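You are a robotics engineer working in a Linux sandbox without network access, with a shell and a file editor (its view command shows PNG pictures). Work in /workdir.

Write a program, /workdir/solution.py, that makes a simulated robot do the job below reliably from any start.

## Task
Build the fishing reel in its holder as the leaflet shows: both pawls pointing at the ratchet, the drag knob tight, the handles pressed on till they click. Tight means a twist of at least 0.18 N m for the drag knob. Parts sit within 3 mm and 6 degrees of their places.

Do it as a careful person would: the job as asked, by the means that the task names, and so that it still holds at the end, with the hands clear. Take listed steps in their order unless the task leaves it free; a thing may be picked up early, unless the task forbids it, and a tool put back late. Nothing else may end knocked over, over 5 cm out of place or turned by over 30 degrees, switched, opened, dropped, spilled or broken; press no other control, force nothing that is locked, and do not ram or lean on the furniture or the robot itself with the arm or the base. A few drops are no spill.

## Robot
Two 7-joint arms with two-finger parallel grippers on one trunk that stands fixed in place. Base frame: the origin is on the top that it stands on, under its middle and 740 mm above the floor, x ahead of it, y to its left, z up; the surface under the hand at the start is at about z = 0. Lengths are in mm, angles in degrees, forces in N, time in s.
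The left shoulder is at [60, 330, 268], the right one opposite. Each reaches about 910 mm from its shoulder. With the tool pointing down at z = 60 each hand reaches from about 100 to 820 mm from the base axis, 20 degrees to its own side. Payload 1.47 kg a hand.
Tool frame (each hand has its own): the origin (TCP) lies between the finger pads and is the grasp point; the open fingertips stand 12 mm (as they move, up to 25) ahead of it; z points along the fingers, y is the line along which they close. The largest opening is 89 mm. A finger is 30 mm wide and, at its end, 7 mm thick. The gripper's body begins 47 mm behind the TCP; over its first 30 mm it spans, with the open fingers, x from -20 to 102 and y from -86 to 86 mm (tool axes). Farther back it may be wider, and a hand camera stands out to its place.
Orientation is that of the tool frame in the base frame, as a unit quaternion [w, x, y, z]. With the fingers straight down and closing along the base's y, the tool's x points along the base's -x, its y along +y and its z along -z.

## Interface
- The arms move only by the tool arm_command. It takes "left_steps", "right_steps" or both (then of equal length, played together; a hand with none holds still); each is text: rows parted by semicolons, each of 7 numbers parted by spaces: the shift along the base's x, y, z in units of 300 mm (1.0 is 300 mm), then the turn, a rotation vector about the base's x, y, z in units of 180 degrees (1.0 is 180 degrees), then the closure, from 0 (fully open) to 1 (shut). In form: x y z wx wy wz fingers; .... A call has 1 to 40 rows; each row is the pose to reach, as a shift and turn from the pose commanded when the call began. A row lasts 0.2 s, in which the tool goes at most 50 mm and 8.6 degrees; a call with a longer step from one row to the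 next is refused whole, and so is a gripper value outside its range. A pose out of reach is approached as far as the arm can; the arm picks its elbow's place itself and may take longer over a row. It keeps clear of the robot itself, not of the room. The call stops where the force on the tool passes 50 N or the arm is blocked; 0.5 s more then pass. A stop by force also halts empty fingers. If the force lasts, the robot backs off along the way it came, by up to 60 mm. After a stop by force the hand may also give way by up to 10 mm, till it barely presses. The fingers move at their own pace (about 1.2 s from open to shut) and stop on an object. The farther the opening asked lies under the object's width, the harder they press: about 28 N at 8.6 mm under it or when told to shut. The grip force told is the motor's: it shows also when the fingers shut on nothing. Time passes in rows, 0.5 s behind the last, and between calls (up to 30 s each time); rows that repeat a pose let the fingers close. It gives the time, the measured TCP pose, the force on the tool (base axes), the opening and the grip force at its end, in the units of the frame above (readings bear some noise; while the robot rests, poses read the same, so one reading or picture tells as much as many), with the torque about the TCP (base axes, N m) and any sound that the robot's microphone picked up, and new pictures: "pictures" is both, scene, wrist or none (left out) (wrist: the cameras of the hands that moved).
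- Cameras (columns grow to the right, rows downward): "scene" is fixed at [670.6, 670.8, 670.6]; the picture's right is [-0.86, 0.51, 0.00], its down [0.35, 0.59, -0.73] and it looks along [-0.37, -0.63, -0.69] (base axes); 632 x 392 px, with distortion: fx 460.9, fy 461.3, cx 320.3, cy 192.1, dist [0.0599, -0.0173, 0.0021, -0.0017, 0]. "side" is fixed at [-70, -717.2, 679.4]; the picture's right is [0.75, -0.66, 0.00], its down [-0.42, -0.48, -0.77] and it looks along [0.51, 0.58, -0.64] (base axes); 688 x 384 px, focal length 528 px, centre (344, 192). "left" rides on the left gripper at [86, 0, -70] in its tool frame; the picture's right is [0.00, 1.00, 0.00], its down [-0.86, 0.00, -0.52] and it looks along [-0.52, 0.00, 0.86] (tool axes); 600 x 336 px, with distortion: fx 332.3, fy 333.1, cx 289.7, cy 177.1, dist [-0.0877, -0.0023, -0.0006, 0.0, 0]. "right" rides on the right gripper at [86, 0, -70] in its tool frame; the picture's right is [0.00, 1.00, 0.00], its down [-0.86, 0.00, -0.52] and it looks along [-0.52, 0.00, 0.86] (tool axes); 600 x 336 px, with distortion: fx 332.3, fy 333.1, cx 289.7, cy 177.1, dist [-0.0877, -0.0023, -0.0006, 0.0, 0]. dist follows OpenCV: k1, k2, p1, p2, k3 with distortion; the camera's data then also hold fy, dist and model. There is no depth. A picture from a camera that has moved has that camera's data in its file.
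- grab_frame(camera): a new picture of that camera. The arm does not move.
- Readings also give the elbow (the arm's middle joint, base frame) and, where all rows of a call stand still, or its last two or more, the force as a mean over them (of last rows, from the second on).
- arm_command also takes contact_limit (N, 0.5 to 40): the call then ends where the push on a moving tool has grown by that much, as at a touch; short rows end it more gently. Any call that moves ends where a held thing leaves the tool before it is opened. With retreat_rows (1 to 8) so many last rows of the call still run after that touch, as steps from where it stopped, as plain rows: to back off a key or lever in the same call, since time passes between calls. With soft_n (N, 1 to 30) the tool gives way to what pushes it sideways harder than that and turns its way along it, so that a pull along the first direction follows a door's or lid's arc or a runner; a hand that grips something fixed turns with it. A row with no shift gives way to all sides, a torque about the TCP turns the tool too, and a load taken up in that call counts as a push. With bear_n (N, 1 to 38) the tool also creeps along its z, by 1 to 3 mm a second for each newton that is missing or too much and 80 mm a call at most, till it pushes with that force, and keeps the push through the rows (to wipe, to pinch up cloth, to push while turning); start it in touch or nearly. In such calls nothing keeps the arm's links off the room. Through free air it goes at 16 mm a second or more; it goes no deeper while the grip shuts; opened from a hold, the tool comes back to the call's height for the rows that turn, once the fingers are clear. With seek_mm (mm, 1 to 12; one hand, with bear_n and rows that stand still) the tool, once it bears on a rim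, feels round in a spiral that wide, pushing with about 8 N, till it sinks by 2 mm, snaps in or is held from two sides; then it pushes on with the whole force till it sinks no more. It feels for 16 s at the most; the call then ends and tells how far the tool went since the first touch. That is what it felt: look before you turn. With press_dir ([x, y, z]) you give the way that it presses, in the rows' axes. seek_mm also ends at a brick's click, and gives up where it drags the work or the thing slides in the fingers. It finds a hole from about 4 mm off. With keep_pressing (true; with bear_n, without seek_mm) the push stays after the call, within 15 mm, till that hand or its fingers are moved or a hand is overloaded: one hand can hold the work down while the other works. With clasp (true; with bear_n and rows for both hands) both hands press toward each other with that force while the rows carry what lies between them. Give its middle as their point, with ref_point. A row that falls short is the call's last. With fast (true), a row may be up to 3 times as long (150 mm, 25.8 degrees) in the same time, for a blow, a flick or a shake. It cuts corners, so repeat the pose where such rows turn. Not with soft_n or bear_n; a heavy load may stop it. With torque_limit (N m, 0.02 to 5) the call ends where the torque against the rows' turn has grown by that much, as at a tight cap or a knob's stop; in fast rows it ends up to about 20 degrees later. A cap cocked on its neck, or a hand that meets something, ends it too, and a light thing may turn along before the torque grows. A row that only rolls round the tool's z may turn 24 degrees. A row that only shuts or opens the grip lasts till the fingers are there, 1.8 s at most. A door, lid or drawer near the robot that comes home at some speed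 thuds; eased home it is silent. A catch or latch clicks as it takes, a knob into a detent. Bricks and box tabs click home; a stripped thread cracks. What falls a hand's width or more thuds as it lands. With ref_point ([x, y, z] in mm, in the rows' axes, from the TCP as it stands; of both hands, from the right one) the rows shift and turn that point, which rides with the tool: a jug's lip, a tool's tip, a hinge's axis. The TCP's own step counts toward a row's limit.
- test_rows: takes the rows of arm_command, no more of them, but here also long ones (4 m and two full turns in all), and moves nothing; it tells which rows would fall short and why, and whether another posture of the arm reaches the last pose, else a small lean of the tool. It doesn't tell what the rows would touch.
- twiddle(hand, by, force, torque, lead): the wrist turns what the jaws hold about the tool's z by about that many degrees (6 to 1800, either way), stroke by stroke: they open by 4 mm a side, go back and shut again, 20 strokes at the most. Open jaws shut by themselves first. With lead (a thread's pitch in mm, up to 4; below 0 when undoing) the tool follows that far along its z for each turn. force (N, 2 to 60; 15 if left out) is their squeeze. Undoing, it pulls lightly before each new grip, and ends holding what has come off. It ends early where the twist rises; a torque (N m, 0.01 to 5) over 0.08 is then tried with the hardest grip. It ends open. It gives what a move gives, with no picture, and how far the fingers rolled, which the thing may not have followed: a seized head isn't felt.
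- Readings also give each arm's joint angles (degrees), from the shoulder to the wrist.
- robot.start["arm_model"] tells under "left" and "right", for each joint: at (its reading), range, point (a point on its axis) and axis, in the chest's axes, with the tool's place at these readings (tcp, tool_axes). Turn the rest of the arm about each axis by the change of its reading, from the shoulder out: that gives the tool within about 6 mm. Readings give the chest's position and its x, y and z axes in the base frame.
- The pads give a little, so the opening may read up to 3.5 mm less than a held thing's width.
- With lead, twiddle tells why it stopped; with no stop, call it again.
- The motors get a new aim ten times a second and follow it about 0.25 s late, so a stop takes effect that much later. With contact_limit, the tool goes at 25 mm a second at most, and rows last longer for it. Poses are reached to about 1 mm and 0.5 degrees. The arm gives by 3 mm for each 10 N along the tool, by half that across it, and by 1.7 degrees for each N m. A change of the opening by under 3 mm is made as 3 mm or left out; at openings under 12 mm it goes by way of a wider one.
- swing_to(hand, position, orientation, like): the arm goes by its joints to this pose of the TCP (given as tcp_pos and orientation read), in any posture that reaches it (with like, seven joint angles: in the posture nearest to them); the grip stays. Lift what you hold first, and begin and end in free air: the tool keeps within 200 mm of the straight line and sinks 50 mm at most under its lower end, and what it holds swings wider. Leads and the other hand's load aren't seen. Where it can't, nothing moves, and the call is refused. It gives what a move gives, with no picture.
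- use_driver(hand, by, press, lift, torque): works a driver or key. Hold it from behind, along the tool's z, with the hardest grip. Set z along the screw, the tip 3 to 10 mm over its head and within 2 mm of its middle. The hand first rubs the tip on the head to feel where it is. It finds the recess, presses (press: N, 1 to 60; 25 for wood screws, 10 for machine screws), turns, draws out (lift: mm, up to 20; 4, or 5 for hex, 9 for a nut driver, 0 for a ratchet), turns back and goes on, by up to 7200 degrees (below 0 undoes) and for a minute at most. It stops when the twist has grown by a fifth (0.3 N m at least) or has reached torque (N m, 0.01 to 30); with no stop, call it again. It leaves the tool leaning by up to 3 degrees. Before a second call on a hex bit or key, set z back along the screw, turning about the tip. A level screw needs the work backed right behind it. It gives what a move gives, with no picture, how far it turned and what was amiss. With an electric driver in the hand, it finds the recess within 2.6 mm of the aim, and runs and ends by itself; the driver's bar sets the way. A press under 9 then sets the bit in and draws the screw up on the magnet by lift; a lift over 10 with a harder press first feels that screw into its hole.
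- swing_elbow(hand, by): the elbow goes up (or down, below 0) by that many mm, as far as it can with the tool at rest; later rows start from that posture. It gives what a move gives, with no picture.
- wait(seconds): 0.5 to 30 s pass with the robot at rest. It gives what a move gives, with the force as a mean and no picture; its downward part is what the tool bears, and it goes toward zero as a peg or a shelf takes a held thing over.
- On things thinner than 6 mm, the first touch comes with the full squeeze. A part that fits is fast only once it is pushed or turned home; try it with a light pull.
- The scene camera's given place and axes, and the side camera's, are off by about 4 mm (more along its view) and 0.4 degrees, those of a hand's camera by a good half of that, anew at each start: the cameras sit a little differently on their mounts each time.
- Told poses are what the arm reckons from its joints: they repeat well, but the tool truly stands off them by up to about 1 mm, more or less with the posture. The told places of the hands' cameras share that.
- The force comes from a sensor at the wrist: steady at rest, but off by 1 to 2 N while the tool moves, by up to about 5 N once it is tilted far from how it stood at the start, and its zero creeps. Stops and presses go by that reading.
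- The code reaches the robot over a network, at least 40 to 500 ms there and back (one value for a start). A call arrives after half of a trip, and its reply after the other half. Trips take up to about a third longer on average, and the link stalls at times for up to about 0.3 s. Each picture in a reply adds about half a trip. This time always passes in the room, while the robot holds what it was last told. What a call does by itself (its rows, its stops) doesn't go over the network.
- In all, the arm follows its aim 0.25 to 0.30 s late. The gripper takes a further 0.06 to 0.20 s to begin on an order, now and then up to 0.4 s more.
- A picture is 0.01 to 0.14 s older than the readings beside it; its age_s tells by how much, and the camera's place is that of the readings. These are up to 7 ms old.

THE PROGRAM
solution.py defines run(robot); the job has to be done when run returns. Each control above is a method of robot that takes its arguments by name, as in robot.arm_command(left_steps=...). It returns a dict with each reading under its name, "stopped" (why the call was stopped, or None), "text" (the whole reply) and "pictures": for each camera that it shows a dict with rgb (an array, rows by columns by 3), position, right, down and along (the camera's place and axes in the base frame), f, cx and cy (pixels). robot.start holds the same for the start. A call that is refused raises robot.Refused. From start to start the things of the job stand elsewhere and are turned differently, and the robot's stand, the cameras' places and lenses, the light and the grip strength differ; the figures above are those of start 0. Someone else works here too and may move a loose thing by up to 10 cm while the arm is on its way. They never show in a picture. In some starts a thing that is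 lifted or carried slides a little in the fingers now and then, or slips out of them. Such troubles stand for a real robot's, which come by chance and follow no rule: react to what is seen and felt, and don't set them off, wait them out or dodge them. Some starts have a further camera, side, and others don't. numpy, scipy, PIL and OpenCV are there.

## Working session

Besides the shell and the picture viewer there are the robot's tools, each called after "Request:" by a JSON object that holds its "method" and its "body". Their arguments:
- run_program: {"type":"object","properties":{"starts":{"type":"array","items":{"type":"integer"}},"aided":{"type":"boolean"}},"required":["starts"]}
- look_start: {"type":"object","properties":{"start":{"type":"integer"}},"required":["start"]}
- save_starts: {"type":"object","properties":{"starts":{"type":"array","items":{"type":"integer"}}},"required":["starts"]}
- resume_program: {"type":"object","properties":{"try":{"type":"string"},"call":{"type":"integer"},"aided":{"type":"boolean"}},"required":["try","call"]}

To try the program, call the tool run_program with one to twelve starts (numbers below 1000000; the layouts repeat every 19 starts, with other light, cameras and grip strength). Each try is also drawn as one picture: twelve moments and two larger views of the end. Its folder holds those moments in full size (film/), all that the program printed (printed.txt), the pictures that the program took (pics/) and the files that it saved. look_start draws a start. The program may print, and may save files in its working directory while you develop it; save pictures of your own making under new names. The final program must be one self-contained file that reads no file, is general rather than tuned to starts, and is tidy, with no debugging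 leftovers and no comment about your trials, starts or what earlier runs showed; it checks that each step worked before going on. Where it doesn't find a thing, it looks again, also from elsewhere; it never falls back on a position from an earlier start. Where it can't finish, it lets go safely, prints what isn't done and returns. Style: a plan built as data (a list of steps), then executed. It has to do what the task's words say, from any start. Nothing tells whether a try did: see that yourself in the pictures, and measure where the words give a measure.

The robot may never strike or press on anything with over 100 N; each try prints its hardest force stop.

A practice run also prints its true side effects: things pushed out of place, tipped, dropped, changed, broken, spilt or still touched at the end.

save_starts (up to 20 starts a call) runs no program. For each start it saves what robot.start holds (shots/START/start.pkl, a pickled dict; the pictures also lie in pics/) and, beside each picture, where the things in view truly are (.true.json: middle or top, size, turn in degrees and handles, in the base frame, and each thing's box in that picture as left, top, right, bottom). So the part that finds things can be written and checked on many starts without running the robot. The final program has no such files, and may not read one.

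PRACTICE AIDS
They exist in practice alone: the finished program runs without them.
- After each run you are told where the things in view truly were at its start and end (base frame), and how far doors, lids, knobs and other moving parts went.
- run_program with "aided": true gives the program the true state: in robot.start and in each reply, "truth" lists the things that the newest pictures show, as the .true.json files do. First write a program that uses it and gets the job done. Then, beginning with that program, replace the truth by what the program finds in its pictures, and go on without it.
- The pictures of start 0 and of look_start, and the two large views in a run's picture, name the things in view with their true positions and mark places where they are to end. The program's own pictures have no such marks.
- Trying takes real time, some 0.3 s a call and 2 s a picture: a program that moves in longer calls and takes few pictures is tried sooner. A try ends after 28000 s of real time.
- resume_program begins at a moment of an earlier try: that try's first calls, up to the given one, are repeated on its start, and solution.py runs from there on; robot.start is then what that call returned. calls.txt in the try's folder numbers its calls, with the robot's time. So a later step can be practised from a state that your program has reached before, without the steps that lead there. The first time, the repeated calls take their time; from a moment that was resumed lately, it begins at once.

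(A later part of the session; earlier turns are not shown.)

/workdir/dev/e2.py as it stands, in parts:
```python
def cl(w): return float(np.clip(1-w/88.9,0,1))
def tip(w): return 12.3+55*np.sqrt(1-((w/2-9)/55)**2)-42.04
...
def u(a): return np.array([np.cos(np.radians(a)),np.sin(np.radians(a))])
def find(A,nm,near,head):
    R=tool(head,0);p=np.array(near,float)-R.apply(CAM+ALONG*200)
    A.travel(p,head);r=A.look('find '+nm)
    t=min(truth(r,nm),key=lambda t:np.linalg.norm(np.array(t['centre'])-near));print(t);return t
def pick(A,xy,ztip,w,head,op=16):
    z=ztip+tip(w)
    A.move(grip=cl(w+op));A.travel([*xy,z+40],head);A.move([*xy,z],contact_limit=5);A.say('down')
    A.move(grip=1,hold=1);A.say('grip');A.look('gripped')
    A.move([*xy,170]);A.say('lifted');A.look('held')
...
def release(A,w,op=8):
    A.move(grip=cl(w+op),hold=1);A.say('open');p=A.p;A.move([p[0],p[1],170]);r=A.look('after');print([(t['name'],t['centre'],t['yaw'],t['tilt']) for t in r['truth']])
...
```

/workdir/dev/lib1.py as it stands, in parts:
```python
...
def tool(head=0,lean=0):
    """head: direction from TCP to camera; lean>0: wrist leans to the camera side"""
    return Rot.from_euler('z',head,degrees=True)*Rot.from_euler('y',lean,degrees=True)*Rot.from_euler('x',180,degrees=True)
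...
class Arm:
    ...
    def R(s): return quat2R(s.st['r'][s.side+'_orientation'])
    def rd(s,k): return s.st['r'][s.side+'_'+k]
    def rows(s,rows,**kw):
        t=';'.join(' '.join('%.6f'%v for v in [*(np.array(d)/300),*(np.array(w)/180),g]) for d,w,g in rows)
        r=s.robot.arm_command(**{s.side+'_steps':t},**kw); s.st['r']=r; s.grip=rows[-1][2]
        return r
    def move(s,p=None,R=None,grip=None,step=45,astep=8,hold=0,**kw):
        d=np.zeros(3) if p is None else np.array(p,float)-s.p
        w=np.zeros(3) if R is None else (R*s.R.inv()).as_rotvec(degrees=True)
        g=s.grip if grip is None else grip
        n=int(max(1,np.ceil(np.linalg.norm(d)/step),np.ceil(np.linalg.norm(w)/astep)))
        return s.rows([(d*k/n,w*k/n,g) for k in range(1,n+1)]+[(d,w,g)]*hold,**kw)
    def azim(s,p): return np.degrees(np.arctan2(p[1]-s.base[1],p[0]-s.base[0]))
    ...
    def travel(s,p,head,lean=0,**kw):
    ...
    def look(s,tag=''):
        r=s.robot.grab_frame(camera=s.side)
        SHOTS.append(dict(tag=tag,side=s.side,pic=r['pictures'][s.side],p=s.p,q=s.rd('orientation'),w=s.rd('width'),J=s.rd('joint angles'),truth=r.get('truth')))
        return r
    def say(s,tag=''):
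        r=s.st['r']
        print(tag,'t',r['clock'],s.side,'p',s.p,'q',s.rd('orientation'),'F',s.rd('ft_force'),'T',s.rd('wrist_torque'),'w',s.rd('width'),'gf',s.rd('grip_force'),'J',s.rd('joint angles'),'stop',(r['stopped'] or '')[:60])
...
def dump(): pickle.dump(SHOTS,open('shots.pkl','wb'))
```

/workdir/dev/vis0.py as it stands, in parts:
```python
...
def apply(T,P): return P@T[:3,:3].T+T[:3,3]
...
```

```bash
cd /workdir && cut -c1-330 runs/008_start0/printed.txt | grep -v -E '^(right_|left_|chest|\[\()' 
```

```text
{'name': 'reel frame', 'centre': [275.0, 171.0, 37.0], 'size': [110.0, 138.0, 73.0], 'yaw': 59.0, 'tilt': 0, 'foot_top_z': [0.0, 73.0]}
down t 15.8 left p [263.  177.8  60.4] q [0.002, 0.939, 0.345, -0.002] F [-0.1, -0.1, 0.1] T [0.02, -0.01, 0.0] w 25.6 gf 0.0 J [16.4, -25.1, 25.7, 171.2, 20.2, 33.4, 63.3] stop 
grip t 17.7 left p [262.8 177.9  60.2] q [0.001, 0.939, 0.345, -0.003] F [-0.4, 0.1, 0.1] T [-0.03, 0.04, -0.02] w 9.6 gf 28.0 J [16.4, -25.1, 25.7, 171.2, 20.2, 33.3, 63.4] stop 
lifted t 19.1 left p [262.8 178.5 169.7] q [0.001, 0.939, 0.345, -0.003] F [-0.1, 0.1, -1.9] T [0.01, 0.01, 0.0] w 9.6 gf 28.2 J [16.0, -44.5, 19.9, 161.7, 16.0, 62.2, 63.3] stop 
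above t 25.1 left p [374.6 -50.2  92.7] q [-0.003, -0.578, 0.816, 0.0] F [-0.2, 0.1, -2.1] T [0.0, -0.05, 0.0] w 9.6 gf 28.5 J [33.2, 15.9, 17.6, 121.7, -6.5, 43.4, -54.3] stop 
desc t 26.7 left p [375.1 -49.7  78.3] q [-0.003, -0.578, 0.816, 0.001] F [-0.1, 0.1, -2.1] T [-0.02, -0.05, 0.0] w 9.6 gf 27.8 J [33.3, 17.6, 17.3, 122.2, -7.4, 41.4, -53.8] stop stopped in row 1 (left hand): the force on the tool changed 
   bottom at 18.185647392390088 seat 15
seek t 43.9 left p [373.4 -50.7  75.7] q [0.001, -0.597, 0.802, -0.004] F [10.3, 3.9, 3.9] T [0.13, -0.13, 0.07] w 9.6 gf 27.8 J [33.6, 17.6, 17.4, 122.9, -8.1, 40.1, -50.4] stop 
orque: [-0.03, 0.04, 0.0]
left joints allow a turn about the tool's z of: [160.0, -240.0]
the left tool went since the first touch: [-1.8, -1.3, -2.2]
   bottom at 15.585647392390094
desc t 44.9 left p [373.4 -50.2  75.5] q [0.0, -0.596, 0.803, -0.004] F [0.2, 0.5, -2.3] T [-0.04, -0.03, 0.0] w 9.6 gf 28.1 J [33.3, 17.5, 17.5, 123.0, -8.0, 40.0, -50.6] stop stopped in row 1 (left hand): the force on the tool changed 
   bottom at 15.38564739239009 seat 15
open t 46.3 left p [373.6 -50.6  75.5] q [0.0, -0.596, 0.803, -0.004] F [0.0, 0.2, -0.4] T [-0.03, 0.0, 0.0] w 30.0 gf 0.0 J [33.4, 17.6, 17.5, 122.9, -8.0, 40.1, -50.5] stop 
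{'name': 'brass ratchet', 'centre': [462.0, 346.0, 7.0], 'size': [32.0, 32.0, 13.0], 'yaw': -123.0, 'tilt': 0, 'foot_top_z': [0.0, 13.0]}
down t 55.6 left p [461.7 346.2  32.4] q [-0.003, 1.0, 0.0, 0.0] F [0.0, 0.0, -0.1] T [0.01, 0.0, 0.0] w 38.0 gf 0.1 J [5.2, 9.6, -7.1, 143.2, 1.8, 27.2, -3.4] stop 
grip t 57.0 left p [461.8 346.   32.4] q [-0.003, 1.0, 0.0, 0.001] F [0.0, -0.1, -0.2] T [0.0, -0.02, 0.0] w 21.2 gf 27.5 J [5.2, 9.6, -7.1, 143.2, 1.8, 27.2, -3.4] stop 
lifted t 58.6 left p [461.7 346.  170.6] q [-0.003, 1.0, 0.0, 0.0] F [0.0, 0.1, -0.8] T [0.0, -0.01, 0.0] w 21.2 gf 28.1 J [5.3, -8.8, -7.2, 136.4, -1.9, 52.3, -0.6] stop 
above t 62.7 left p [374.7 -49.5 128.1] q [0.002, 1.0, 0.001, 0.001] F [-0.2, 0.0, -0.6] T [0.0, -0.03, 0.0] w 21.2 gf 27.4 J [31.9, 12.0, 19.0, 120.4, -5.1, 48.2, 54.1] stop 
desc t 66.9 left p [375.7 -50.3  52.5] q [0.002, 1.0, 0.001, 0.001] F [-0.4, 0.1, 0.2] T [0.01, -0.02, 0.0] w 21.2 gf 28.6 J [33.5, 20.8, 17.0, 122.9, -9.7, 37.3, 57.3] stop stopped in row 2 (left hand): the force on the tool changed 
   bottom at 20.276375665354827 seat 19
open t 68.1 left p [375.7 -50.3  52.4] q [0.002, 1.0, 0.001, 0.001] F [-0.2, 0.0, 0.0] T [0.01, -0.02, 0.0] w 30.0 gf 0.0 J [33.5, 20.9, 17.0, 122.9, -9.7, 37.3, 57.3] stop 
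{'name': 'steel pawl', 'centre': [369.0, 306.0, 6.0], 'size': [22.0, 14.0, 12.0], 'yaw': 28.0, 'tilt': 0, 'foot_top_z': [0.0, 12.0]}
down t 77.0 left p [366.1 303.9  32.1] q [0.001, 0.97, 0.242, -0.003] F [0.1, 0.1, -0.1] T [-0.01, 0.01, 0.01] w 30.0 gf 0.1 J [4.2, -4.8, 0.7, 161.9, 0.4, 23.1, 32.5] stop 
grip t 78.6 left p [366.1 303.9  32.1] q [0.0, 0.97, 0.242, -0.002] F [0.0, -0.1, 0.0] T [0.02, 0.0, 0.01] w 14.0 gf 27.9 J [4.2, -4.9, 0.7, 161.9, 0.4, 23.1, 32.5] stop 
lifted t 80.1 left p [365.2 304.2 169.5] q [0.0, 0.97, 0.242, -0.002] F [0.0, 0.0, -0.5] T [0.0, 0.01, 0.0] w 14.0 gf 27.6 J [3.9, -28.4, 0.8, 153.6, 0.6, 55.1, 32.4] stop 
above t 85.4 left p [374.9 -17.5  72.2] q [-0.002, -0.707, 0.708, 0.001] F [-0.2, 0.0, -0.4] T [0.01, -0.03, 0.01] w 14.0 gf 27.8 J [33.1, 14.2, 14.7, 128.0, -5.3, 38.4, -38.5] stop 
desc t 87.3 left p [375.  -17.8  51.9] q [-0.002, -0.707, 0.708, 0.001] F [0.0, 0.0, 0.2] T [0.01, 0.0, 0.0] w 14.0 gf 27.9 J [33.4, 16.9, 14.3, 128.4, -6.7, 35.4, -37.5] stop stopped in row 1 (left hand): the force on the tool changed 
   bottom at 20.676375665354826 seat 19
seek t 104.5 left p [371.1 -16.7  51. ] q [0.004, 0.708, -0.706, 0.012] F [6.2, -12.3, 3.0] T [-0.24, -0.13, -0.01] w 14.0 gf 27.7 J [32.7, 15.9, 15.0, 130.6, -6.9, 32.8, -36.8] stop 
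rist_torque: [-0.03, 0.05, -0.01]
left joints allow a turn about the tool's z of: [170.0, -260.0]
the left tool went since the first touch: [-4.7, 1.4, -1.0]
   bottom at 19.776375665354827
desc t 105.5 left p [371.1 -16.7  51. ] q [0.004, 0.708, -0.706, 0.012] F [0.5, -0.7, 0.3] T [-0.01, -0.02, 0.0] w 14.0 gf 27.5 J [32.7, 15.9, 15.1, 130.7, -6.9, 32.7, -36.8] stop stopped in row 1 (left hand): the force on the tool changed 
   bottom at 19.776375665354827 seat 19
open t 106.9 left p [371.1 -16.7  51. ] q [0.004, 0.708, -0.706, 0.012] F [-0.1, 0.0, -0.3] T [0.0, -0.01, 0.01] w 18.9 gf 0.1 J [32.7, 15.9, 15.1, 130.7, -6.9, 32.7, -36.8] stop 
{'name': 'steel pawl', 'centre': [421.0, 236.0, 6.0], 'size': [22.0, 14.0, 12.0], 'yaw': -69.0, 'tilt': 0, 'foot_top_z': [0.0, 12.0]}
down t 118.8 left p [419.1 240.   30.1] q [-0.004, 0.566, 0.824, 0.001] F [-0.1, 0.2, 0.1] T [-0.02, -0.02, 0.01] w 30.0 gf 0.1 J [8.6, 5.5, 5.3, 149.4, -1.7, 25.5, 126.4] stop 
grip t 120.4 left p [419.  240.   29.9] q [-0.004, 0.566, 0.824, 0.001] F [0.0, 0.2, 0.1] T [-0.02, 0.0, 0.0] w 14.0 gf 28.2 J [8.6, 5.5, 5.3, 149.5, -1.7, 25.4, 126.4] stop 
lifted t 122.1 left p [419.5 239.8 170.8] q [-0.004, 0.566, 0.824, 0.001] F [0.1, 0.1, -0.2] T [-0.01, 0.01, 0.0] w 14.0 gf 27.9 J [8.5, -14.6, 5.5, 142.0, 1.4, 52.9, 124.0] stop 
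above t 130.2 left p [375.1 -81.9  72.7] q [0.001, 0.708, -0.706, -0.001] F [0.0, 0.0, -0.4] T [0.01, -0.01, 0.0] w 14.0 gf 27.9 J [33.9, 22.6, 19.6, 116.3, -10.8, 42.8, -29.8] stop 
desc t 132.2 left p [375.2 -82.5  50.1] q [0.001, 0.708, -0.706, -0.001] F [0.1, -0.3, 0.4] T [0.0, -0.02, 0.0] w 14.0 gf 27.9 J [34.5, 25.4, 18.9, 116.6, -12.3, 39.9, -28.8] stop stopped in row 1 (left hand): the force on the tool changed 
   bottom at 18.87637566535483 seat 19
open t 133.4 left p [375.1 -82.5  50. ] q [0.001, 0.708, -0.706, -0.001] F [0.0, 0.0, -0.1] T [0.02, 0.0, 0.0] w 18.9 gf 0.0 J [34.5, 25.4, 18.9, 116.7, -12.3, 39.9, -28.8] stop 
{'name': 'cork washer', 'centre': [497.0, 206.0, 23.0], 'size': [36.0, 36.0, 5.0], 'yaw': -63.0, 'tilt': 0, 'foot_top_z': [20.0, 25.0]}
down t 143.3 left p [497.2 205.5  44.3] q [0.001, 0.972, 0.235, 0.0] F [0.0, -0.1, 0.0] T [0.02, 0.01, 0.01] w 52.0 gf 0.2 J [17.0, 15.2, -1.1, 132.0, 0.7, 32.8, 42.5] stop 
grip t 144.9 left p [497.1 205.5  44.3] q [0.001, 0.972, 0.235, 0.0] F [-0.1, -0.1, 0.2] T [0.01, -0.01, 0.01] w 36.0 gf 27.9 J [17.0, 15.2, -1.1, 132.0, 0.7, 32.8, 42.5] stop 
lifted t 146.2 left p [496.6 206.3 169.5] q [0.0, 0.972, 0.235, 0.0] F [-0.1, 0.1, -0.3] T [-0.01, -0.02, 0.0] w 36.0 gf 28.2 J [16.9, 0.9, -1.1, 125.9, 0.0, 53.1, 42.9] stop 
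above t 151.4 left p [376.1 -49.2 119.8] q [-0.002, -0.707, 0.707, -0.001] F [-0.1, -0.1, -0.1] T [0.01, -0.01, 0.01] w 36.0 gf 27.6 J [31.6, 13.0, 19.3, 120.7, -5.5, 47.0, -35.9] stop 
desc t 152.8 left p [375.9 -49.9 112.9] q [-0.002, -0.707, 0.707, -0.001] F [-0.5, 0.2, 0.1] T [-0.01, -0.01, 0.01] w 36.0 gf 27.6 J [31.6, 13.8, 19.2, 120.9, -5.9, 46.1, -35.6] stop stopped in row 1 (left hand): the force on the tool changed 
   bottom at 88.88136013499786 seat 32
seek t 160.9 left p [373.  -51.3  57. ] q [-0.002, 0.707, -0.707, 0.004] F [-0.3, 0.2, 1.0] T [0.02, -0.02, -0.01] w 36.0 gf 28.0 J [33.2, 20.0, 17.7, 123.3, -10.3, 37.6, -32.0] stop stopped in row 2 (left hand): it sank and bears again, or is
, 71.9, -89.5]
left joints allow a turn about the tool's z of: [170.0, -250.0]
the left tool went since the first touch: [-2.8, -1.2, -43.0]
stopped in row 2 (left hand): it sank and bears again, or is held from two sides; the commanded pose is now the measured one
   bottom at 32.98136013499785
desc t 161.9 left p [373.1 -51.4  57. ] q [-0.002, 0.707, -0.707, 0.004] F [-0.1, 0.1, 0.6] T [0.0, -0.02, 0.0] w 36.0 gf 28.0 J [33.2, 20.0, 17.7, 123.3, -10.3, 37.6, -32.0] stop stopped in row 1 (left hand): the force on the tool changed 
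   bottom at 32.98136013499785 seat 32
open t 163.5 left p [373.1 -51.4  57. ] q [-0.002, 0.707, -0.707, 0.004] F [-0.2, 0.0, 0.2] T [0.01, -0.03, 0.0] w 43.6 gf 0.0 J [33.2, 20.0, 17.7, 123.3, -10.3, 37.6, -31.9] stop 
{'name': 'reel spool', 'centre': [215.0, -217.0, 19.0], 'size': [102.0, 102.0, 37.0], 'yaw': -46.0, 'tilt': 0, 'foot_top_z': [0.0, 37.0]}
down t 177.2 right p [ 214.7 -217.3   51.6] q [0.0, 0.927, 0.376, 0.002] F [0.6, 0.2, 0.5] T [-0.04, 0.09, 0.01] w 40.0 gf 0.0 J [78.7, -67.2, -67.5, 178.7, -67.2, 67.6, 33.2] stop 
grip t 178.8 right p [ 214.7 -217.3   51.6] q [0.0, 0.927, 0.376, 0.002] F [0.1, 0.1, 0.8] T [-0.07, 0.01, 0.0] w 24.1 gf 27.6 J [78.7, -67.2, -67.5, 178.7, -67.2, 67.6, 33.3] stop 
lifted t 180.2 right p [ 214.9 -216.4  169.2] q [0.0, 0.926, 0.377, 0.001] F [0.8, 0.1, -1.5] T [-0.02, 0.11, 0.01] w 24.1 gf 28.0 J [84.8, -79.3, -40.5, 167.2, -39.8, 89.1, 32.3] stop 
above t 183.3 right p [374.7 -49.7 147.8] q [0.0, 1.0, -0.002, 0.0] F [0.4, -0.1, -1.4] T [0.02, 0.06, 0.0] w 24.1 gf 27.9 J [126.7, -22.8, -81.7, 133.0, -28.4, 54.0, 63.6] stop 
desc t 186.9 right p [375.2 -50.1  89.3] q [0.0, 1.0, -0.002, 0.0] F [1.0, 0.4, 0.5] T [0.0, 0.06, 0.01] w 24.1 gf 27.6 J [142.4, -22.5, -100.5, 136.1, -32.6, 44.4, 65.9] stop stopped in row 2 (right hand): the force on the tool changed
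   bottom at 37.62187912901607 seat 37
open t 188.1 right p [375.2 -50.1  89.2] q [0.0, 1.0, -0.002, 0.0] F [0.5, 0.0, 0.4] T [0.0, 0.07, 0.01] w 31.6 gf 0.1 J [142.4, -22.5, -100.5, 136.1, -32.6, 44.4, 65.9] stop 
{'name': 'brass washer', 'centre': [528.0, 143.0, 22.0], 'size': [26.0, 26.0, 4.0], 'yaw': -63.0, 'tilt': 0, 'foot_top_z': [20.0, 24.0]}
down t 200.0 left p [528.2 143.6  44.5] q [0.0, 0.972, 0.234, -0.001] F [0.0, 0.1, 0.4] T [-0.01, 0.0, 0.0] w 40.8 gf 0.0 J [9.8, 23.0, 12.1, 120.4, -7.7, 37.4, 54.2] stop 
grip t 201.6 left p [528.1 142.8  44.7] q [0.0, 0.972, 0.234, -0.001] F [0.2, 0.3, 0.4] T [-0.03, 0.03, 0.0] w 26.0 gf 27.7 J [9.8, 23.0, 12.2, 120.4, -7.7, 37.4, 54.3] stop 
lifted t 202.9 left p [527.8 143.5 170.1] q [0.001, 0.972, 0.234, 0.0] F [0.0, -0.1, -0.3] T [0.02, 0.0, 0.0] w 26.0 gf 27.7 J [8.6, 10.1, 13.8, 114.9, -2.9, 55.3, 50.9] stop 
above t 208.1 left p [374.2 -49.8 119.5] q [-0.001, -0.706, 0.708, -0.002] F [-0.1, 0.1, 0.1] T [0.0, -0.03, 0.0] w 26.0 gf 27.6 J [18.6, 14.3, 33.0, 120.8, -10.4, 47.2, -32.3] stop 
desc t 209.9 left p [375.6 -49.7 100. ] q [-0.002, -0.706, 0.708, -0.002] F [0.1, 0.0, -0.1] T [0.02, 0.02, 0.0] w 26.0 gf 27.9 J [19.2, 16.7, 32.1, 121.5, -12.3, 44.6, -31.0] stop stopped in row 1 (left hand): the force on the tool changed 
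   bottom at 75.8856473923901 seat 72
seek t 218.1 left p [372.2 -49.5  97.6] q [0.002, -0.706, 0.708, -0.01] F [1.1, -0.2, -0.5] T [0.01, -0.02, 0.01] w 26.0 gf 27.9 J [19.6, 16.1, 32.0, 123.1, -13.0, 42.8, -30.2] stop stopped in row 2 (left hand): it sank and bears again, or is
44.1, 94.7, 45.4]
left joints allow a turn about the tool's z of: [170.0, -210.0]
the left tool went since the first touch: [-3.5, 0.8, 0.0]
stopped in row 2 (left hand): it sank and bears again, or is held from two sides; the commanded pose is now the measured one
   bottom at 73.48564739239009
desc t 219.1 left p [372.  -50.   97.5] q [0.002, -0.705, 0.709, -0.01] F [0.6, -0.3, 0.3] T [-0.01, 0.02, 0.0] w 26.0 gf 27.4 J [19.6, 16.1, 32.0, 123.0, -13.0, 42.8, -30.2] stop stopped in row 1 (left hand): the force on the tool changed 
   bottom at 73.3856473923901 seat 72
open t 220.5 left p [372.  -50.   97.5] q [0.002, -0.705, 0.709, -0.01] F [0.2, -0.1, 0.1] T [0.02, 0.02, 0.01] w 33.5 gf 0.1 J [19.6, 16.1, 32.0, 123.0, -13.0, 42.8, -30.2] stop 
{'name': 'drag knob', 'centre': [420.0, -219.0, 8.0], 'size': [32.0, 32.0, 16.0], 'yaw': -32.0, 'tilt': 0, 'foot_top_z': [0.0, 16.0]}
down t 232.4 right p [ 420.8 -218.8   30.6] q [0.001, 0.994, 0.112, -0.004] F [0.7, -0.2, 0.3] T [0.02, 0.1, 0.01] w 45.6 gf 0.1 J [112.9, -46.9, -99.3, 142.2, -65.2, 52.7, 49.8] stop 
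grip t 234.0 right p [ 420.8 -218.8   30.6] q [0.001, 0.994, 0.112, -0.004] F [0.7, -0.3, 0.6] T [0.01, 0.09, 0.0] w 30.8 gf 28.5 J [112.9, -46.9, -99.2, 142.2, -65.2, 52.7, 49.8] stop 
lifted t 235.6 right p [ 419.2 -218.8  170.1] q [0.0, 0.994, 0.112, -0.004] F [0.7, 0.2, 0.3] T [-0.03, 0.1, -0.01] w 30.8 gf 27.9 J [97.5, -48.3, -70.1, 137.2, -47.4, 71.9, 42.2] stop 
knob t 239.8 right p [375.6 -49.8 118.7] q [0.0, 0.939, 0.343, 0.002] F [0.5, -0.1, 0.9] T [-0.01, 0.06, 0.01] w 30.8 gf 27.8 J [135.1, -40.9, -87.8, 132.8, -49.0, 60.2, 37.5] stop stopped in row 1 (right hand): the force on the tool changed
   bottom at 88.76825226865341
```

View /workdir/runs/008_start0/film.png

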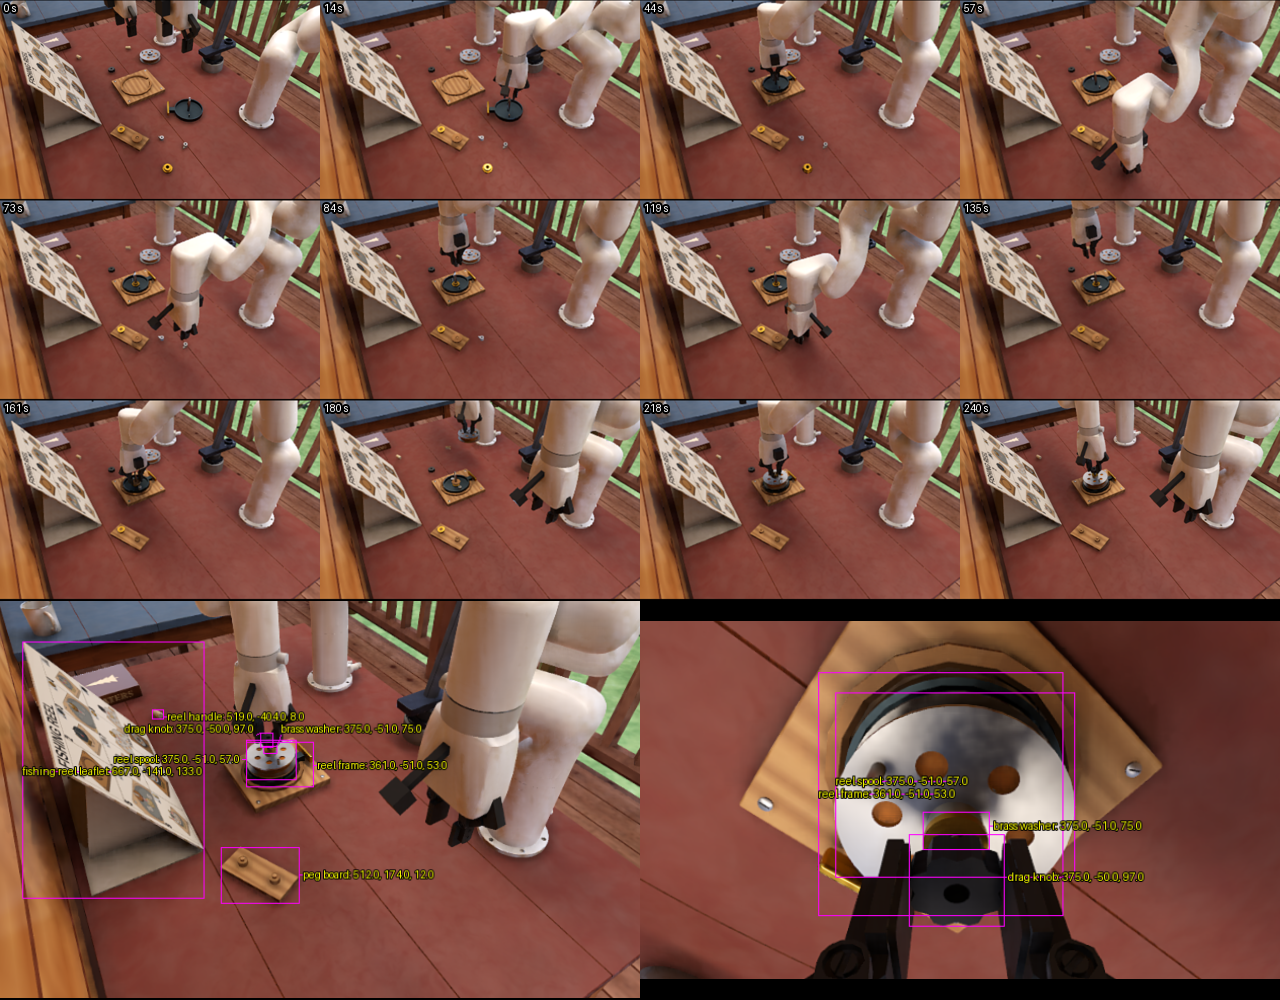

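```bash
cd /workdir && tail -3 runs/008_start0/calls.txt | cut -c1-300; cat > dev/e3.py <<'EOF'
def tr(r): print('   ',[(t['name'],t['centre'],t['yaw'],t['tilt']) for t in r['truth'] if 'knob' in t['name'] or 'spool' in t['name'] or 'frame' in t['name']])
def run(robot):
    st={'r':robot.start}
    L=Arm(robot,'left',st);A=Arm(robot,'right',st);A.grip=1
    try:
        tr(A.look())
        for k in range(3):
            A.move(R=Rot.from_euler('z',-30,degrees=True)*A.R,hold=1);A.say('turn');tr(A.look())
        for k in range(8):
            t0=time.time()
            r=robot.twiddle(hand='right',by=360,lead=1.5,torque=0.25);st['r']=r;A.say('tw');print(r['text'][-500:],time.time()-t0);tr(A.look())
    finally: dump()
EOF
cat dev/lib1.py dev/e3.py > solution.py
```

```text
137 238.5 s arm_command
138 238.6 s grab_frame
139 239.8 s arm_command
```

Request:
{"method": "resume_program", "body": {"try": "008_start0", "call": 139, "aided": true}}

```text
start 0: the program ran to its end; ended at 399 s after 23 calls; force stops 0; side effects: none; picture: runs/009_start0/film.png
truly, at the start (base frame, mm): reel frame middle [275.0, 171.0, 37.0], turned 59.0 degrees; brass ratchet middle [462.0, 346.0, 7.0], turned -123.0 degrees; steel pawl middle [369.0, 306.0, 6.0], turned 28.0 degrees; steel pawl middle [421.0, 236.0, 6.0], turned -69.0 degrees; cork washer middle [497.0, 206.0, 23.0], turned -63.0 degrees; reel spool middle [215.0, -217.0, 19.0], turned -46.0 degrees; brass washer middle [528.0, 143.0, 22.0], turned -63.0 degrees; drag knob middle [420.0, -219.0, 8.0], turned -32.0 degrees; reel handle middle [271.0, -356.0, 8.0], turned -37.0 degrees; reel handle middle [519.0, -404.0, 8.0], turned -73.0 degrees; fishing reel leaflet middle [667.0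, -141.0, 133.0], turned -91.0 degrees; peg board middle [512.0, 174.0, 12.0], turned -63.0 degrees
truly, at the end (base frame, mm): reel frame middle [360.0, -50.0, 53.0], turned -93.0 degrees; brass ratchet middle [374.0, -51.0, 27.0], turned -123.0 degrees; steel pawl middle [375.0, -23.0, 26.0], turned -98.0 degrees; steel pawl middle [373.0, -79.0, 26.0], turned 86.0 degrees; cork washer middle [374.0, -51.0, 36.0], turned 175.0 degrees; reel spool middle [374.0, -51.0, 57.0], turned -95.0 degrees; brass washer middle [373.0, -51.0, 75.0], turned 179.0 degrees; drag knob middle [374.0, -51.0, 86.0], turned -78.0 degrees; reel handle middle [271.0, -356.0, 8.0], turned -37.0 degrees; reel handle middle [519.0, -404.0, 8.0], turned -73.0 degrees; peg board middle [512.0, 174.0, 12.0], turned -63.0 degrees; fishing reel leaflet middle [667.0, -141.0, 133.0], turned -91.0 degrees; fishing bobber middle [665.0, 510.0, 15.0], turned -90.0 degrees
0.9, 131.7, -18.5, 50.4, 86.9] stop the grip shut on nothing
ft_elbow: [-78.0, 281.9, 527.0]
right_tcp_pos: [377.3, -46.6, 120.7]
right_orientation: [0.028, 0.964, -0.265, -0.009]
right_ft_force: [1.0, -0.2, 0.0]
right_wrist_torque: [0.02, 0.13, -0.01]
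right_width: 0.0
right_grip_force: 20.3
right_joint angles: [144.5, -13.7, -100.9, 131.7, -18.5, 50.4, 86.9]
right_elbow: [154.1, -334.0, 550.2]
chest position: [-0.1, 0.0, 267.9]
chest axes: [[1.0, 0.0, 0.0], [0.0, 1.0, 0.0], [0.0, 0.0, 1.0]]
fingers rolled: 0.0
strokes: 0
stopped: the grip shut on nothing 4.078809499740601
    [('reel frame', [360.0, -50.0, 53.0], -93.0, 0), ('reel spool', [374.0, -51.0, 57.0], -95.0, 0), ('drag knob', [374.0, -51.0, 86.0], -78.0, 0)]
tw t 396.4 right p [377.3 -46.4 120.7] q [0.027, 0.964, -0.265, -0.009] F [0.9, -0.5, 0.0] T [0.06, 0.12, -0.01] w 0.0 gf 20.2 J [144.5, -13.7, -100.9, 131.7, -18.5, 50.4, 86.9] stop the jaws are shut, and hold nothing
77.3, -46.4, 120.7]
right_orientation: [0.027, 0.964, -0.265, -0.009]
right_ft_force: [0.9, -0.5, 0.0]
right_mean force: [0.87, -0.3, -0.07]
right_wrist_torque: [0.06, 0.12, -0.01]
right_width: 0.0
right_grip_force: 20.2
right_joint angles: [144.5, -13.7, -100.9, 131.7, -18.5, 50.4, 86.9]
right_elbow: [154.1, -334.0, 550.2]
chest position: [-0.1, 0.0, 267.9]
chest axes: [[1.0, 0.0, 0.0], [0.0, 1.0, 0.0], [0.0, 0.0, 1.0]]
fingers rolled: 0.0
strokes: 0
stopped: the jaws are shut, and hold nothing 1.7757232189178467
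    [('reel frame', [360.0, -50.0, 53.0], -93.0, 0), ('reel spool', [374.0, -51.0, 57.0], -95.0, 0), ('drag knob', [374.0, -51.0, 86.0], -78.0, 0)]
tw t 398.7 right p [377.3 -46.5 120.7] q [0.027, 0.964, -0.265, -0.009] F [0.7, -0.4, -0.2] T [0.05, 0.1, 0.0] w 0.0 gf 20.4 J [144.5, -13.7, -100.9, 131.7, -18.5, 50.4, 86.9] stop the jaws are shut, and hold nothing
377.3, -46.5, 120.7]
right_orientation: [0.027, 0.964, -0.265, -0.009]
right_ft_force: [0.7, -0.4, -0.2]
right_mean force: [0.82, -0.33, -0.08]
right_wrist_torque: [0.05, 0.1, 0.0]
right_width: 0.0
right_grip_force: 20.4
right_joint angles: [144.5, -13.7, -100.9, 131.7, -18.5, 50.4, 86.9]
right_elbow: [154.1, -334.0, 550.2]
chest position: [-0.1, 0.0, 267.9]
chest axes: [[1.0, 0.0, 0.0], [0.0, 1.0, 0.0], [0.0, 0.0, 1.0]]
fingers rolled: 0.0
strokes: 0
stopped: the jaws are shut, and hold nothing 1.7137062549591064
    [('reel frame', [360.0, -50.0, 53.0], -93.0, 0), ('reel spool', [374.0, -51.0, 57.0], -95.0, 0), ('drag knob', [374.0, -51.0, 86.0], -78.0, 0)]
```

```bash
cd /workdir && cut -c1-330 runs/009_start0/printed.txt | grep -v -E '^(left_|chest|right_(el|jo|or|tcp))' | head -70
```

```text
    [('reel frame', [361.0, -51.0, 53.0], -89.0, 0), ('reel spool', [375.0, -51.0, 57.0], -92.0, 0), ('drag knob', [375.0, -50.0, 97.0], -5.0, 0)]
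turn t 241.7 right p [375.6 -50.6 119. ] q [0.0, 0.996, 0.089, 0.001] F [0.7, -0.1, 0.1] T [0.01, 0.09, 0.01] w 30.8 gf 28.2 J [134.4, -33.9, -88.8, 133.6, -42.6, 55.6, 62.9] stop 
    [('reel frame', [361.0, -51.0, 53.0], -89.0, 0), ('reel spool', [375.0, -51.0, 57.0], -92.0, 0), ('drag knob', [375.0, -51.0, 97.0], -35.0, 0)]
turn t 243.4 right p [375.5 -50.4 118.6] q [0.002, 0.985, -0.173, 0.0] F [0.5, -0.1, 0.1] T [0.02, 0.07, 0.0] w 30.8 gf 27.4 J [134.2, -26.6, -90.0, 134.3, -35.0, 51.5, 87.7] stop 
    [('reel frame', [361.0, -51.0, 53.0], -89.0, 0), ('reel spool', [375.0, -51.0, 57.0], -92.0, 0), ('drag knob', [375.0, -50.0, 96.0], -65.0, 0)]
turn t 245.1 right p [375.8 -50.  119.2] q [0.002, 0.907, -0.421, -0.001] F [0.6, -0.2, 0.1] T [0.01, 0.1, 0.0] w 30.8 gf 27.7 J [134.1, -19.1, -91.1, 134.9, -26.1, 48.0, 111.0] stop 
    [('reel frame', [361.0, -51.0, 53.0], -89.0, 0), ('reel spool', [375.0, -51.0, 57.0], -92.0, 0), ('drag knob', [375.0, -50.0, 97.0], -95.0, 0)]
tw t 274.9 right p [376.  -48.8 117.7] q [0.007, 0.964, -0.265, 0.002] F [0.5, -0.1, -0.2] T [0.0, 0.06, -0.01] w 47.2 gf 0.0 J [137.4, -11.1, -94.8, 135.1, -16.3, 45.7, 84.9] stop 
elbow: [-78.0, 281.1, 527.1]
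right_ft_force: [0.5, -0.1, -0.2]
right_mean force: [0.67, -0.11, 0.0]
right_wrist_torque: [0.0, 0.06, -0.01]
right_width: 47.2
right_grip_force: 0.0
fingers rolled: 360.0
strokes: 4 64.07593393325806
    [('reel frame', [361.0, -49.0, 53.0], -91.0, 0), ('reel spool', [375.0, -50.0, 57.0], -94.0, 0), ('drag knob', [375.0, -50.0, 92.0], -75.0, 0)]
tw t 304.2 right p [375.  -49.3 117.4] q [0.012, 0.963, -0.268, -0.001] F [0.9, -0.3, -0.1] T [0.02, 0.13, 0.0] w 47.2 gf 0.1 J [140.1, -9.4, -97.5, 134.8, -13.9, 46.1, 83.5] stop 
lbow: [-78.0, 281.1, 527.1]
right_ft_force: [0.9, -0.3, -0.1]
right_mean force: [0.76, -0.35, -0.04]
right_wrist_torque: [0.02, 0.13, 0.0]
right_width: 47.2
right_grip_force: 0.1
fingers rolled: 360.0
strokes: 3 64.59375023841858
    [('reel frame', [360.0, -49.0, 53.0], -91.0, 0), ('reel spool', [374.0, -50.0, 57.0], -94.0, 0), ('drag knob', [374.0, -49.0, 90.0], -76.0, 0)]
tw t 333.6 right p [374.  -48.9 116.8] q [0.017, 0.964, -0.265, -0.003] F [0.9, -0.5, -0.1] T [0.05, 0.13, 0.0] w 47.2 gf 0.1 J [141.1, -10.6, -98.3, 134.4, -15.4, 46.9, 84.6] stop 
lbow: [-78.0, 281.1, 527.1]
right_ft_force: [0.9, -0.5, -0.1]
right_mean force: [0.91, -0.79, 0.26]
right_wrist_torque: [0.05, 0.13, 0.0]
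right_width: 47.2
right_grip_force: 0.1
fingers rolled: 360.0
strokes: 3 62.71784019470215
    [('reel frame', [360.0, -49.0, 53.0], -91.0, 0), ('reel spool', [374.0, -49.0, 57.0], -94.0, 0), ('drag knob', [374.0, -49.0, 89.0], -75.0, 0)]
tw t 362.9 right p [373.1 -49.2 116.3] q [0.023, 0.964, -0.264, -0.006] F [0.6, -0.4, -0.2] T [0.05, 0.07, 0.0] w 47.2 gf 0.0 J [143.1, -11.1, -100.0, 133.7, -15.8, 48.1, 84.8] stop 
lbow: [-78.0, 281.9, 527.0]
right_ft_force: [0.6, -0.4, -0.2]
right_mean force: [0.68, -0.38, 0.0]
right_wrist_torque: [0.05, 0.07, 0.0]
right_width: 47.2
right_grip_force: 0.0
fingers rolled: 360.0
strokes: 3 66.1183443069458
    [('reel frame', [360.0, -50.0, 53.0], -92.0, 0), ('reel spool', [374.0, -50.0, 57.0], -94.0, 0), ('drag knob', [374.0, -50.0, 88.0], -75.0, 0)]
tw t 392.7 right p [374.7 -50.1 116.2] q [0.029, 0.963, -0.266, -0.011] F [1.0, -0.2, -0.1] T [0.02, 0.15, -0.01] w 47.2 gf 0.0 J [144.2, -13.6, -100.9, 132.6, -18.5, 49.9, 86.8] stop 
w: [-78.0, 281.9, 527.0]
right_ft_force: [1.0, -0.2, -0.1]
right_mean force: [0.82, -0.25, 0.27]
right_wrist_torque: [0.02, 0.15, -0.01]
right_width: 47.2
right_grip_force: 0.0
fingers rolled: 360.0
strokes: 3 74.17502975463867
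    [('reel frame', [360.0, -50.0, 53.0], -92.0, 0), ('reel spool', [374.0, -51.0, 57.0], -95.0, 0), ('drag knob', [374.0, -50.0, 87.0], -75.0, 0)]
tw t 394.2 right p [377.3 -46.6 120.7] q [0.028, 0.964, -0.265, -0.009] F [1.0, -0.2, 0.0] T [0.02, 0.13, -0.01] w 0.0 gf 20.3 J [144.5, -13.7, -100.9, 131.7, -18.5, 50.4, 86.9] stop the grip shut on nothing
ft_elbow: [-78.0, 281.9, 527.0]
right_ft_force: [1.0, -0.2, 0.0]
right_wrist_torque: [0.02, 0.13, -0.01]
right_width: 0.0
right_grip_force: 20.3
fingers rolled: 0.0
strokes: 0
stopped: the grip shut on nothing 4.078809499740601
    [('reel frame', [360.0, -50.0, 53.0], -93.0, 0), ('reel spool', [374.0, -51.0, 57.0], -95.0, 0), ('drag knob', [374.0, -51.0, 86.0], -78.0, 0)]
tw t 396.4 right p [377.3 -46.4 120.7] q [0.027, 0.964, -0.265, -0.009] F [0.9, -0.5, 0.0] T [0.06, 0.12, -0.01] w 0.0 gf 20.2 J [144.5, -13.7, -100.9, 131.7, -18.5, 50.4, 86.9] stop the jaws are shut, and hold nothing
77.3, -46.4, 120.7]
right_ft_force: [0.9, -0.5, 0.0]
```

```bash
cd /workdir; tail -3 runs/009_start0/calls.txt | cut -c1-300; python - <<'EOF'
s=open('dev/e2.py').read().split('def run(')[0]
s+='''
def tr(r): print('   ',[(t['name'],t['centre'],t['yaw'],t['tilt']) for t in r['truth'] if t['name'].split()[-1] in ('knob','spool','frame','handle','pawl')])
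def roll(A,ang,st=24,**kw):
    n=int(np.ceil(abs(ang)/st));return A.rows([([0,0,0],[0,0,ang*k/n],A.grip) for k in range(1,n+1)],**kw)
def run(robot):
    st={'r':robot.start}
    L=Arm(robot,'left',st);A=Arm(robot,'right',st);A.grip=1
    try:
        A.move(grip=cl(44),hold=1);A.move([374,-50.5,135]);A.travel([374,-50.5,135],45+120)
        A.move([374,-50.5,77+6+25],hold=1);A.move(grip=1);A.say('grip');tr(A.look())
        t0=time.time()
        r=roll(A,-250,24,torque_limit=0.08);A.say('roll');print(r['text'][-300:],time.time()-t0);tr(A.look())
        for k in range(3):
            r=roll(A,-30,2,torque_limit=0.1);A.say('roll');print(r['text'][-300:]);tr(A.look())
            if abs(A.rd('wrist_torque')[2])>0.25: break
        roll(A,3);A.say('back');tr(A.look())
        release(A,31,12)
        t=find(A,'reel handle',[519,-404,8],0)
        pick(A,t['centre'][:2],1.5,17,t['yaw']+90+0 if 0 else t['yaw'])
        S=np.array([400,-280.]);az=A.azim(S)
        A.travel([*S,60],az);A.move([*S,1.5+tip(17)-2],contact_limit=2);A.say('put');release(A,17,14)
        t=find(A,'reel handle',[*S,8],az);c=np.array(t['centre'],float)
        # bored end points along head; wrist leans to the dome side
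        lean=-58;R=tool(t['yaw'],lean);e=-np.r_[u(t['yaw']),0]
        corner=c+e*3;corner[2]=1.0
        p=corner-R.apply([-15,0,tip(17)]);z=R.apply([0,0,1])
        A.move(grip=cl(34));A.travel(p+[0,0,50],t['yaw'],lean);A.say('lean');A.look('lean')
        A.move(p,contact_limit=3);A.say('down');A.look('lean');A.move(grip=1);A.say('grip');A.look('lean')
        loc=A.R.inv().apply(c-A.p);print('loc',loc)
        A.move(A.p+[0,0,70]);R2=tool(t['yaw'],lean+88);p2=np.r_[S,13]-R2.apply(loc)
        A.travel(p2+[0,0,25],t['yaw'],lean+88);A.say('up');tr(A.look('stand'))
        A.move(p2-[0,0,3],contact_limit=2);A.say('stood');print(p2);tr(A.look('stand'));release(A,17,14)
        t=find(A,'reel handle',[*S,13],az);A.look('upright')
        pick(A,t['centre'][:2],10,17,az)
        r=A.robot.grab_frame(camera='right')
        t=find(A,'reel spool',[374,-50,57],0)
        xy=np.array(t['centre'][:2])+40*u(t['yaw']);off=10+tip(17)
        A.travel([*xy,150],-90 if 0 else 0);A.move([*xy,75+off+6],hold=1);A.look('above')
        A.move([*xy,63+off-2],contact_limit=3);A.say('desc');print('bottom',A.p[2]-off);tr(A.look())
    finally: dump()
'''
open('dev/e4.py','w').write(s)
EOF
cat dev/lib1.py dev/e4.py > solution.py
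```

```text
160 396.5 s grab_frame
161 398.7 s twiddle
162 398.7 s grab_frame
```

Request:
{"method": "resume_program", "body": {"try": "009_start0", "call": 161, "aided": true}}

```text
start 0: the program ran to its end; ended at 487 s after 69 calls; force stops 0; side effects: reel handle1 is still touched; picture: runs/010_start0/film.png
truly, at the start (base frame, mm): reel frame middle [275.0, 171.0, 37.0], turned 59.0 degrees; brass ratchet middle [462.0, 346.0, 7.0], turned -123.0 degrees; steel pawl middle [369.0, 306.0, 6.0], turned 28.0 degrees; steel pawl middle [421.0, 236.0, 6.0], turned -69.0 degrees; cork washer middle [497.0, 206.0, 23.0], turned -63.0 degrees; reel spool middle [215.0, -217.0, 19.0], turned -46.0 degrees; brass washer middle [528.0, 143.0, 22.0], turned -63.0 degrees; drag knob middle [420.0, -219.0, 8.0], turned -32.0 degrees; reel handle middle [271.0, -356.0, 8.0], turned -37.0 degrees; reel handle middle [519.0, -404.0, 8.0], turned -73.0 degrees; fishing reel leaflet middle [667.0, -141.0, 133.0], turned -91.0 degrees; peg board middle [512.0, 174.0, 12.0], turned -63.0 degrees
truly, at the end (base frame, mm): reel frame middle [360.0, -51.0, 53.0], turned -90.0 degrees; reel spool middle [374.0, -51.0, 57.0], turned -93.0 degrees; brass washer middle [374.0, -51.0, 75.0], turned -179.0 degrees; drag knob middle [374.0, -51.0, 85.0], turned -14.0 degrees; reel handle middle [271.0, -356.0, 8.0], turned -37.0 degrees; reel handle middle [372.0, -91.0, 82.0], turned -87.0 degrees; fishing reel leaflet middle [667.0, -141.0, 133.0], turned -91.0 degrees; peg board middle [512.0, 174.0, 12.0], turned -63.0 degrees; fishing bobber middle [665.0, 510.0, 15.0], turned -90.0 degrees
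 w 26.8 gf 28.2 J [125.6, -14.8, -134.2, 144.1, 25.0, 41.5, 43.5] stop stopped in row 1 (right hand): the force on the tool changed
[ 406.09668034 -297.19309941   29.82729395]
    [('reel frame', [360.0, -51.0, 53.0], -90.0, 0), ('reel spool', [374.0, -52.0, 57.0], -93.0, 0), ('drag knob', [374.0, -51.0, 85.0], -14.0, 0), ('reel handle', [271.0, -356.0, 8.0], -37.0, 88), ('reel handle', [401.0, -280.0, 12.0], -73.0, 84)]
open t 468.1 right p [ 406.2 -297.    29.4] q [-0.154, 0.777, -0.574, -0.206] F [0.8, -0.2, 0.0] T [0.04, 0.1, 0.07] w 30.4 gf 0.0 J [125.6, -14.8, -134.2, 144.1, 25.0, 41.5, 43.5] stop 
[('reel frame', [360.0, -51.0, 53.0], -90.0, 0), ('steel pawl', [375.0, -80.0, 26.0], 88.0, 0), ('reel spool', [374.0, -52.0, 57.0], -93.0, 0), ('brass washer', [374.0, -51.0, 75.0], -178.0, 0), ('drag knob', [374.0, -51.0, 85.0], -14.0, 0), ('reel handle', [271.0, -356.0, 8.0], -37.0, 88), ('reel handle', [402.0, -279.0, 8.0], -74.0, 86), ('fishing reel leaflet', [667.0, -141.0, 133.0], -91.0, 0), ('peg board', [512.0, 174.0, 12.0], -63.0, 0), ('book', [646.0, -582.0, 17.0], 11.0, 90), ('fishing bobber', [665.0, 510.0, 15.0], -90.0, 0)]
{'name': 'reel handle', 'centre': [402.0, -279.0, 8.0], 'size': [17.0, 17.0, 26.0], 'yaw': -74.0, 'tilt': 86, 'foot_top_z': [-4.0, 20.0]}
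down t 477.5 right p [ 403.  -279.5   35.1] q [-0.002, 0.997, 0.072, 0.0] F [1.0, -0.2, 0.0] T [0.02, 0.14, 0.0] w 33.5 gf 0.2 J [129.2, -1.5, -121.4, 154.4, -2.5, 24.8, 1.9] stop 
grip t 479.1 right p [ 403.  -279.5   35.1] q [-0.002, 0.997, 0.073, 0.0] F [0.8, -0.3, 0.0] T [0.04, 0.11, 0.01] w 15.6 gf 27.9 J [129.1, -1.5, -121.3, 154.4, -2.5, 24.8, 1.7] stop 
lifted t 480.4 right p [ 402.  -279.2  170. ] q [-0.003, 0.997, 0.073, 0.001] F [0.6, -0.6, -0.4] T [0.07, 0.09, -0.01] w 15.6 gf 28.0 J [141.7, 27.8, -135.6, 146.1, 23.3, 56.8, -19.1] stop 
{'name': 'reel spool', 'centre': [374.0, -52.0, 57.0], 'size': [102.0, 102.0, 37.0], 'yaw': -93.0, 'tilt': 0, 'foot_top_z': [38.0, 75.0]}
desc t 486.4 right p [372.6 -91.7 108.6] q [0.001, 1.0, 0.001, 0.001] F [0.7, -0.8, 1.6] T [-0.03, 0.11, 0.0] w 15.6 gf 28.2 J [139.0, 16.6, -101.5, 141.8, 23.6, 44.1, 19.4] stop stopped in row 1 (right hand): the force on the tool changed
bottom 73.34227277423184
    [('reel frame', [360.0, -51.0, 53.0], -90.0, 0), ('reel spool', [374.0, -51.0, 57.0], -93.0, 1), ('drag knob', [374.0, -51.0, 85.0], -14.0, 0), ('reel handle', [271.0, -356.0, 8.0], -37.0, 88), ('reel handle', [372.0, -91.0, 82.0], -87.0, 85)]
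```

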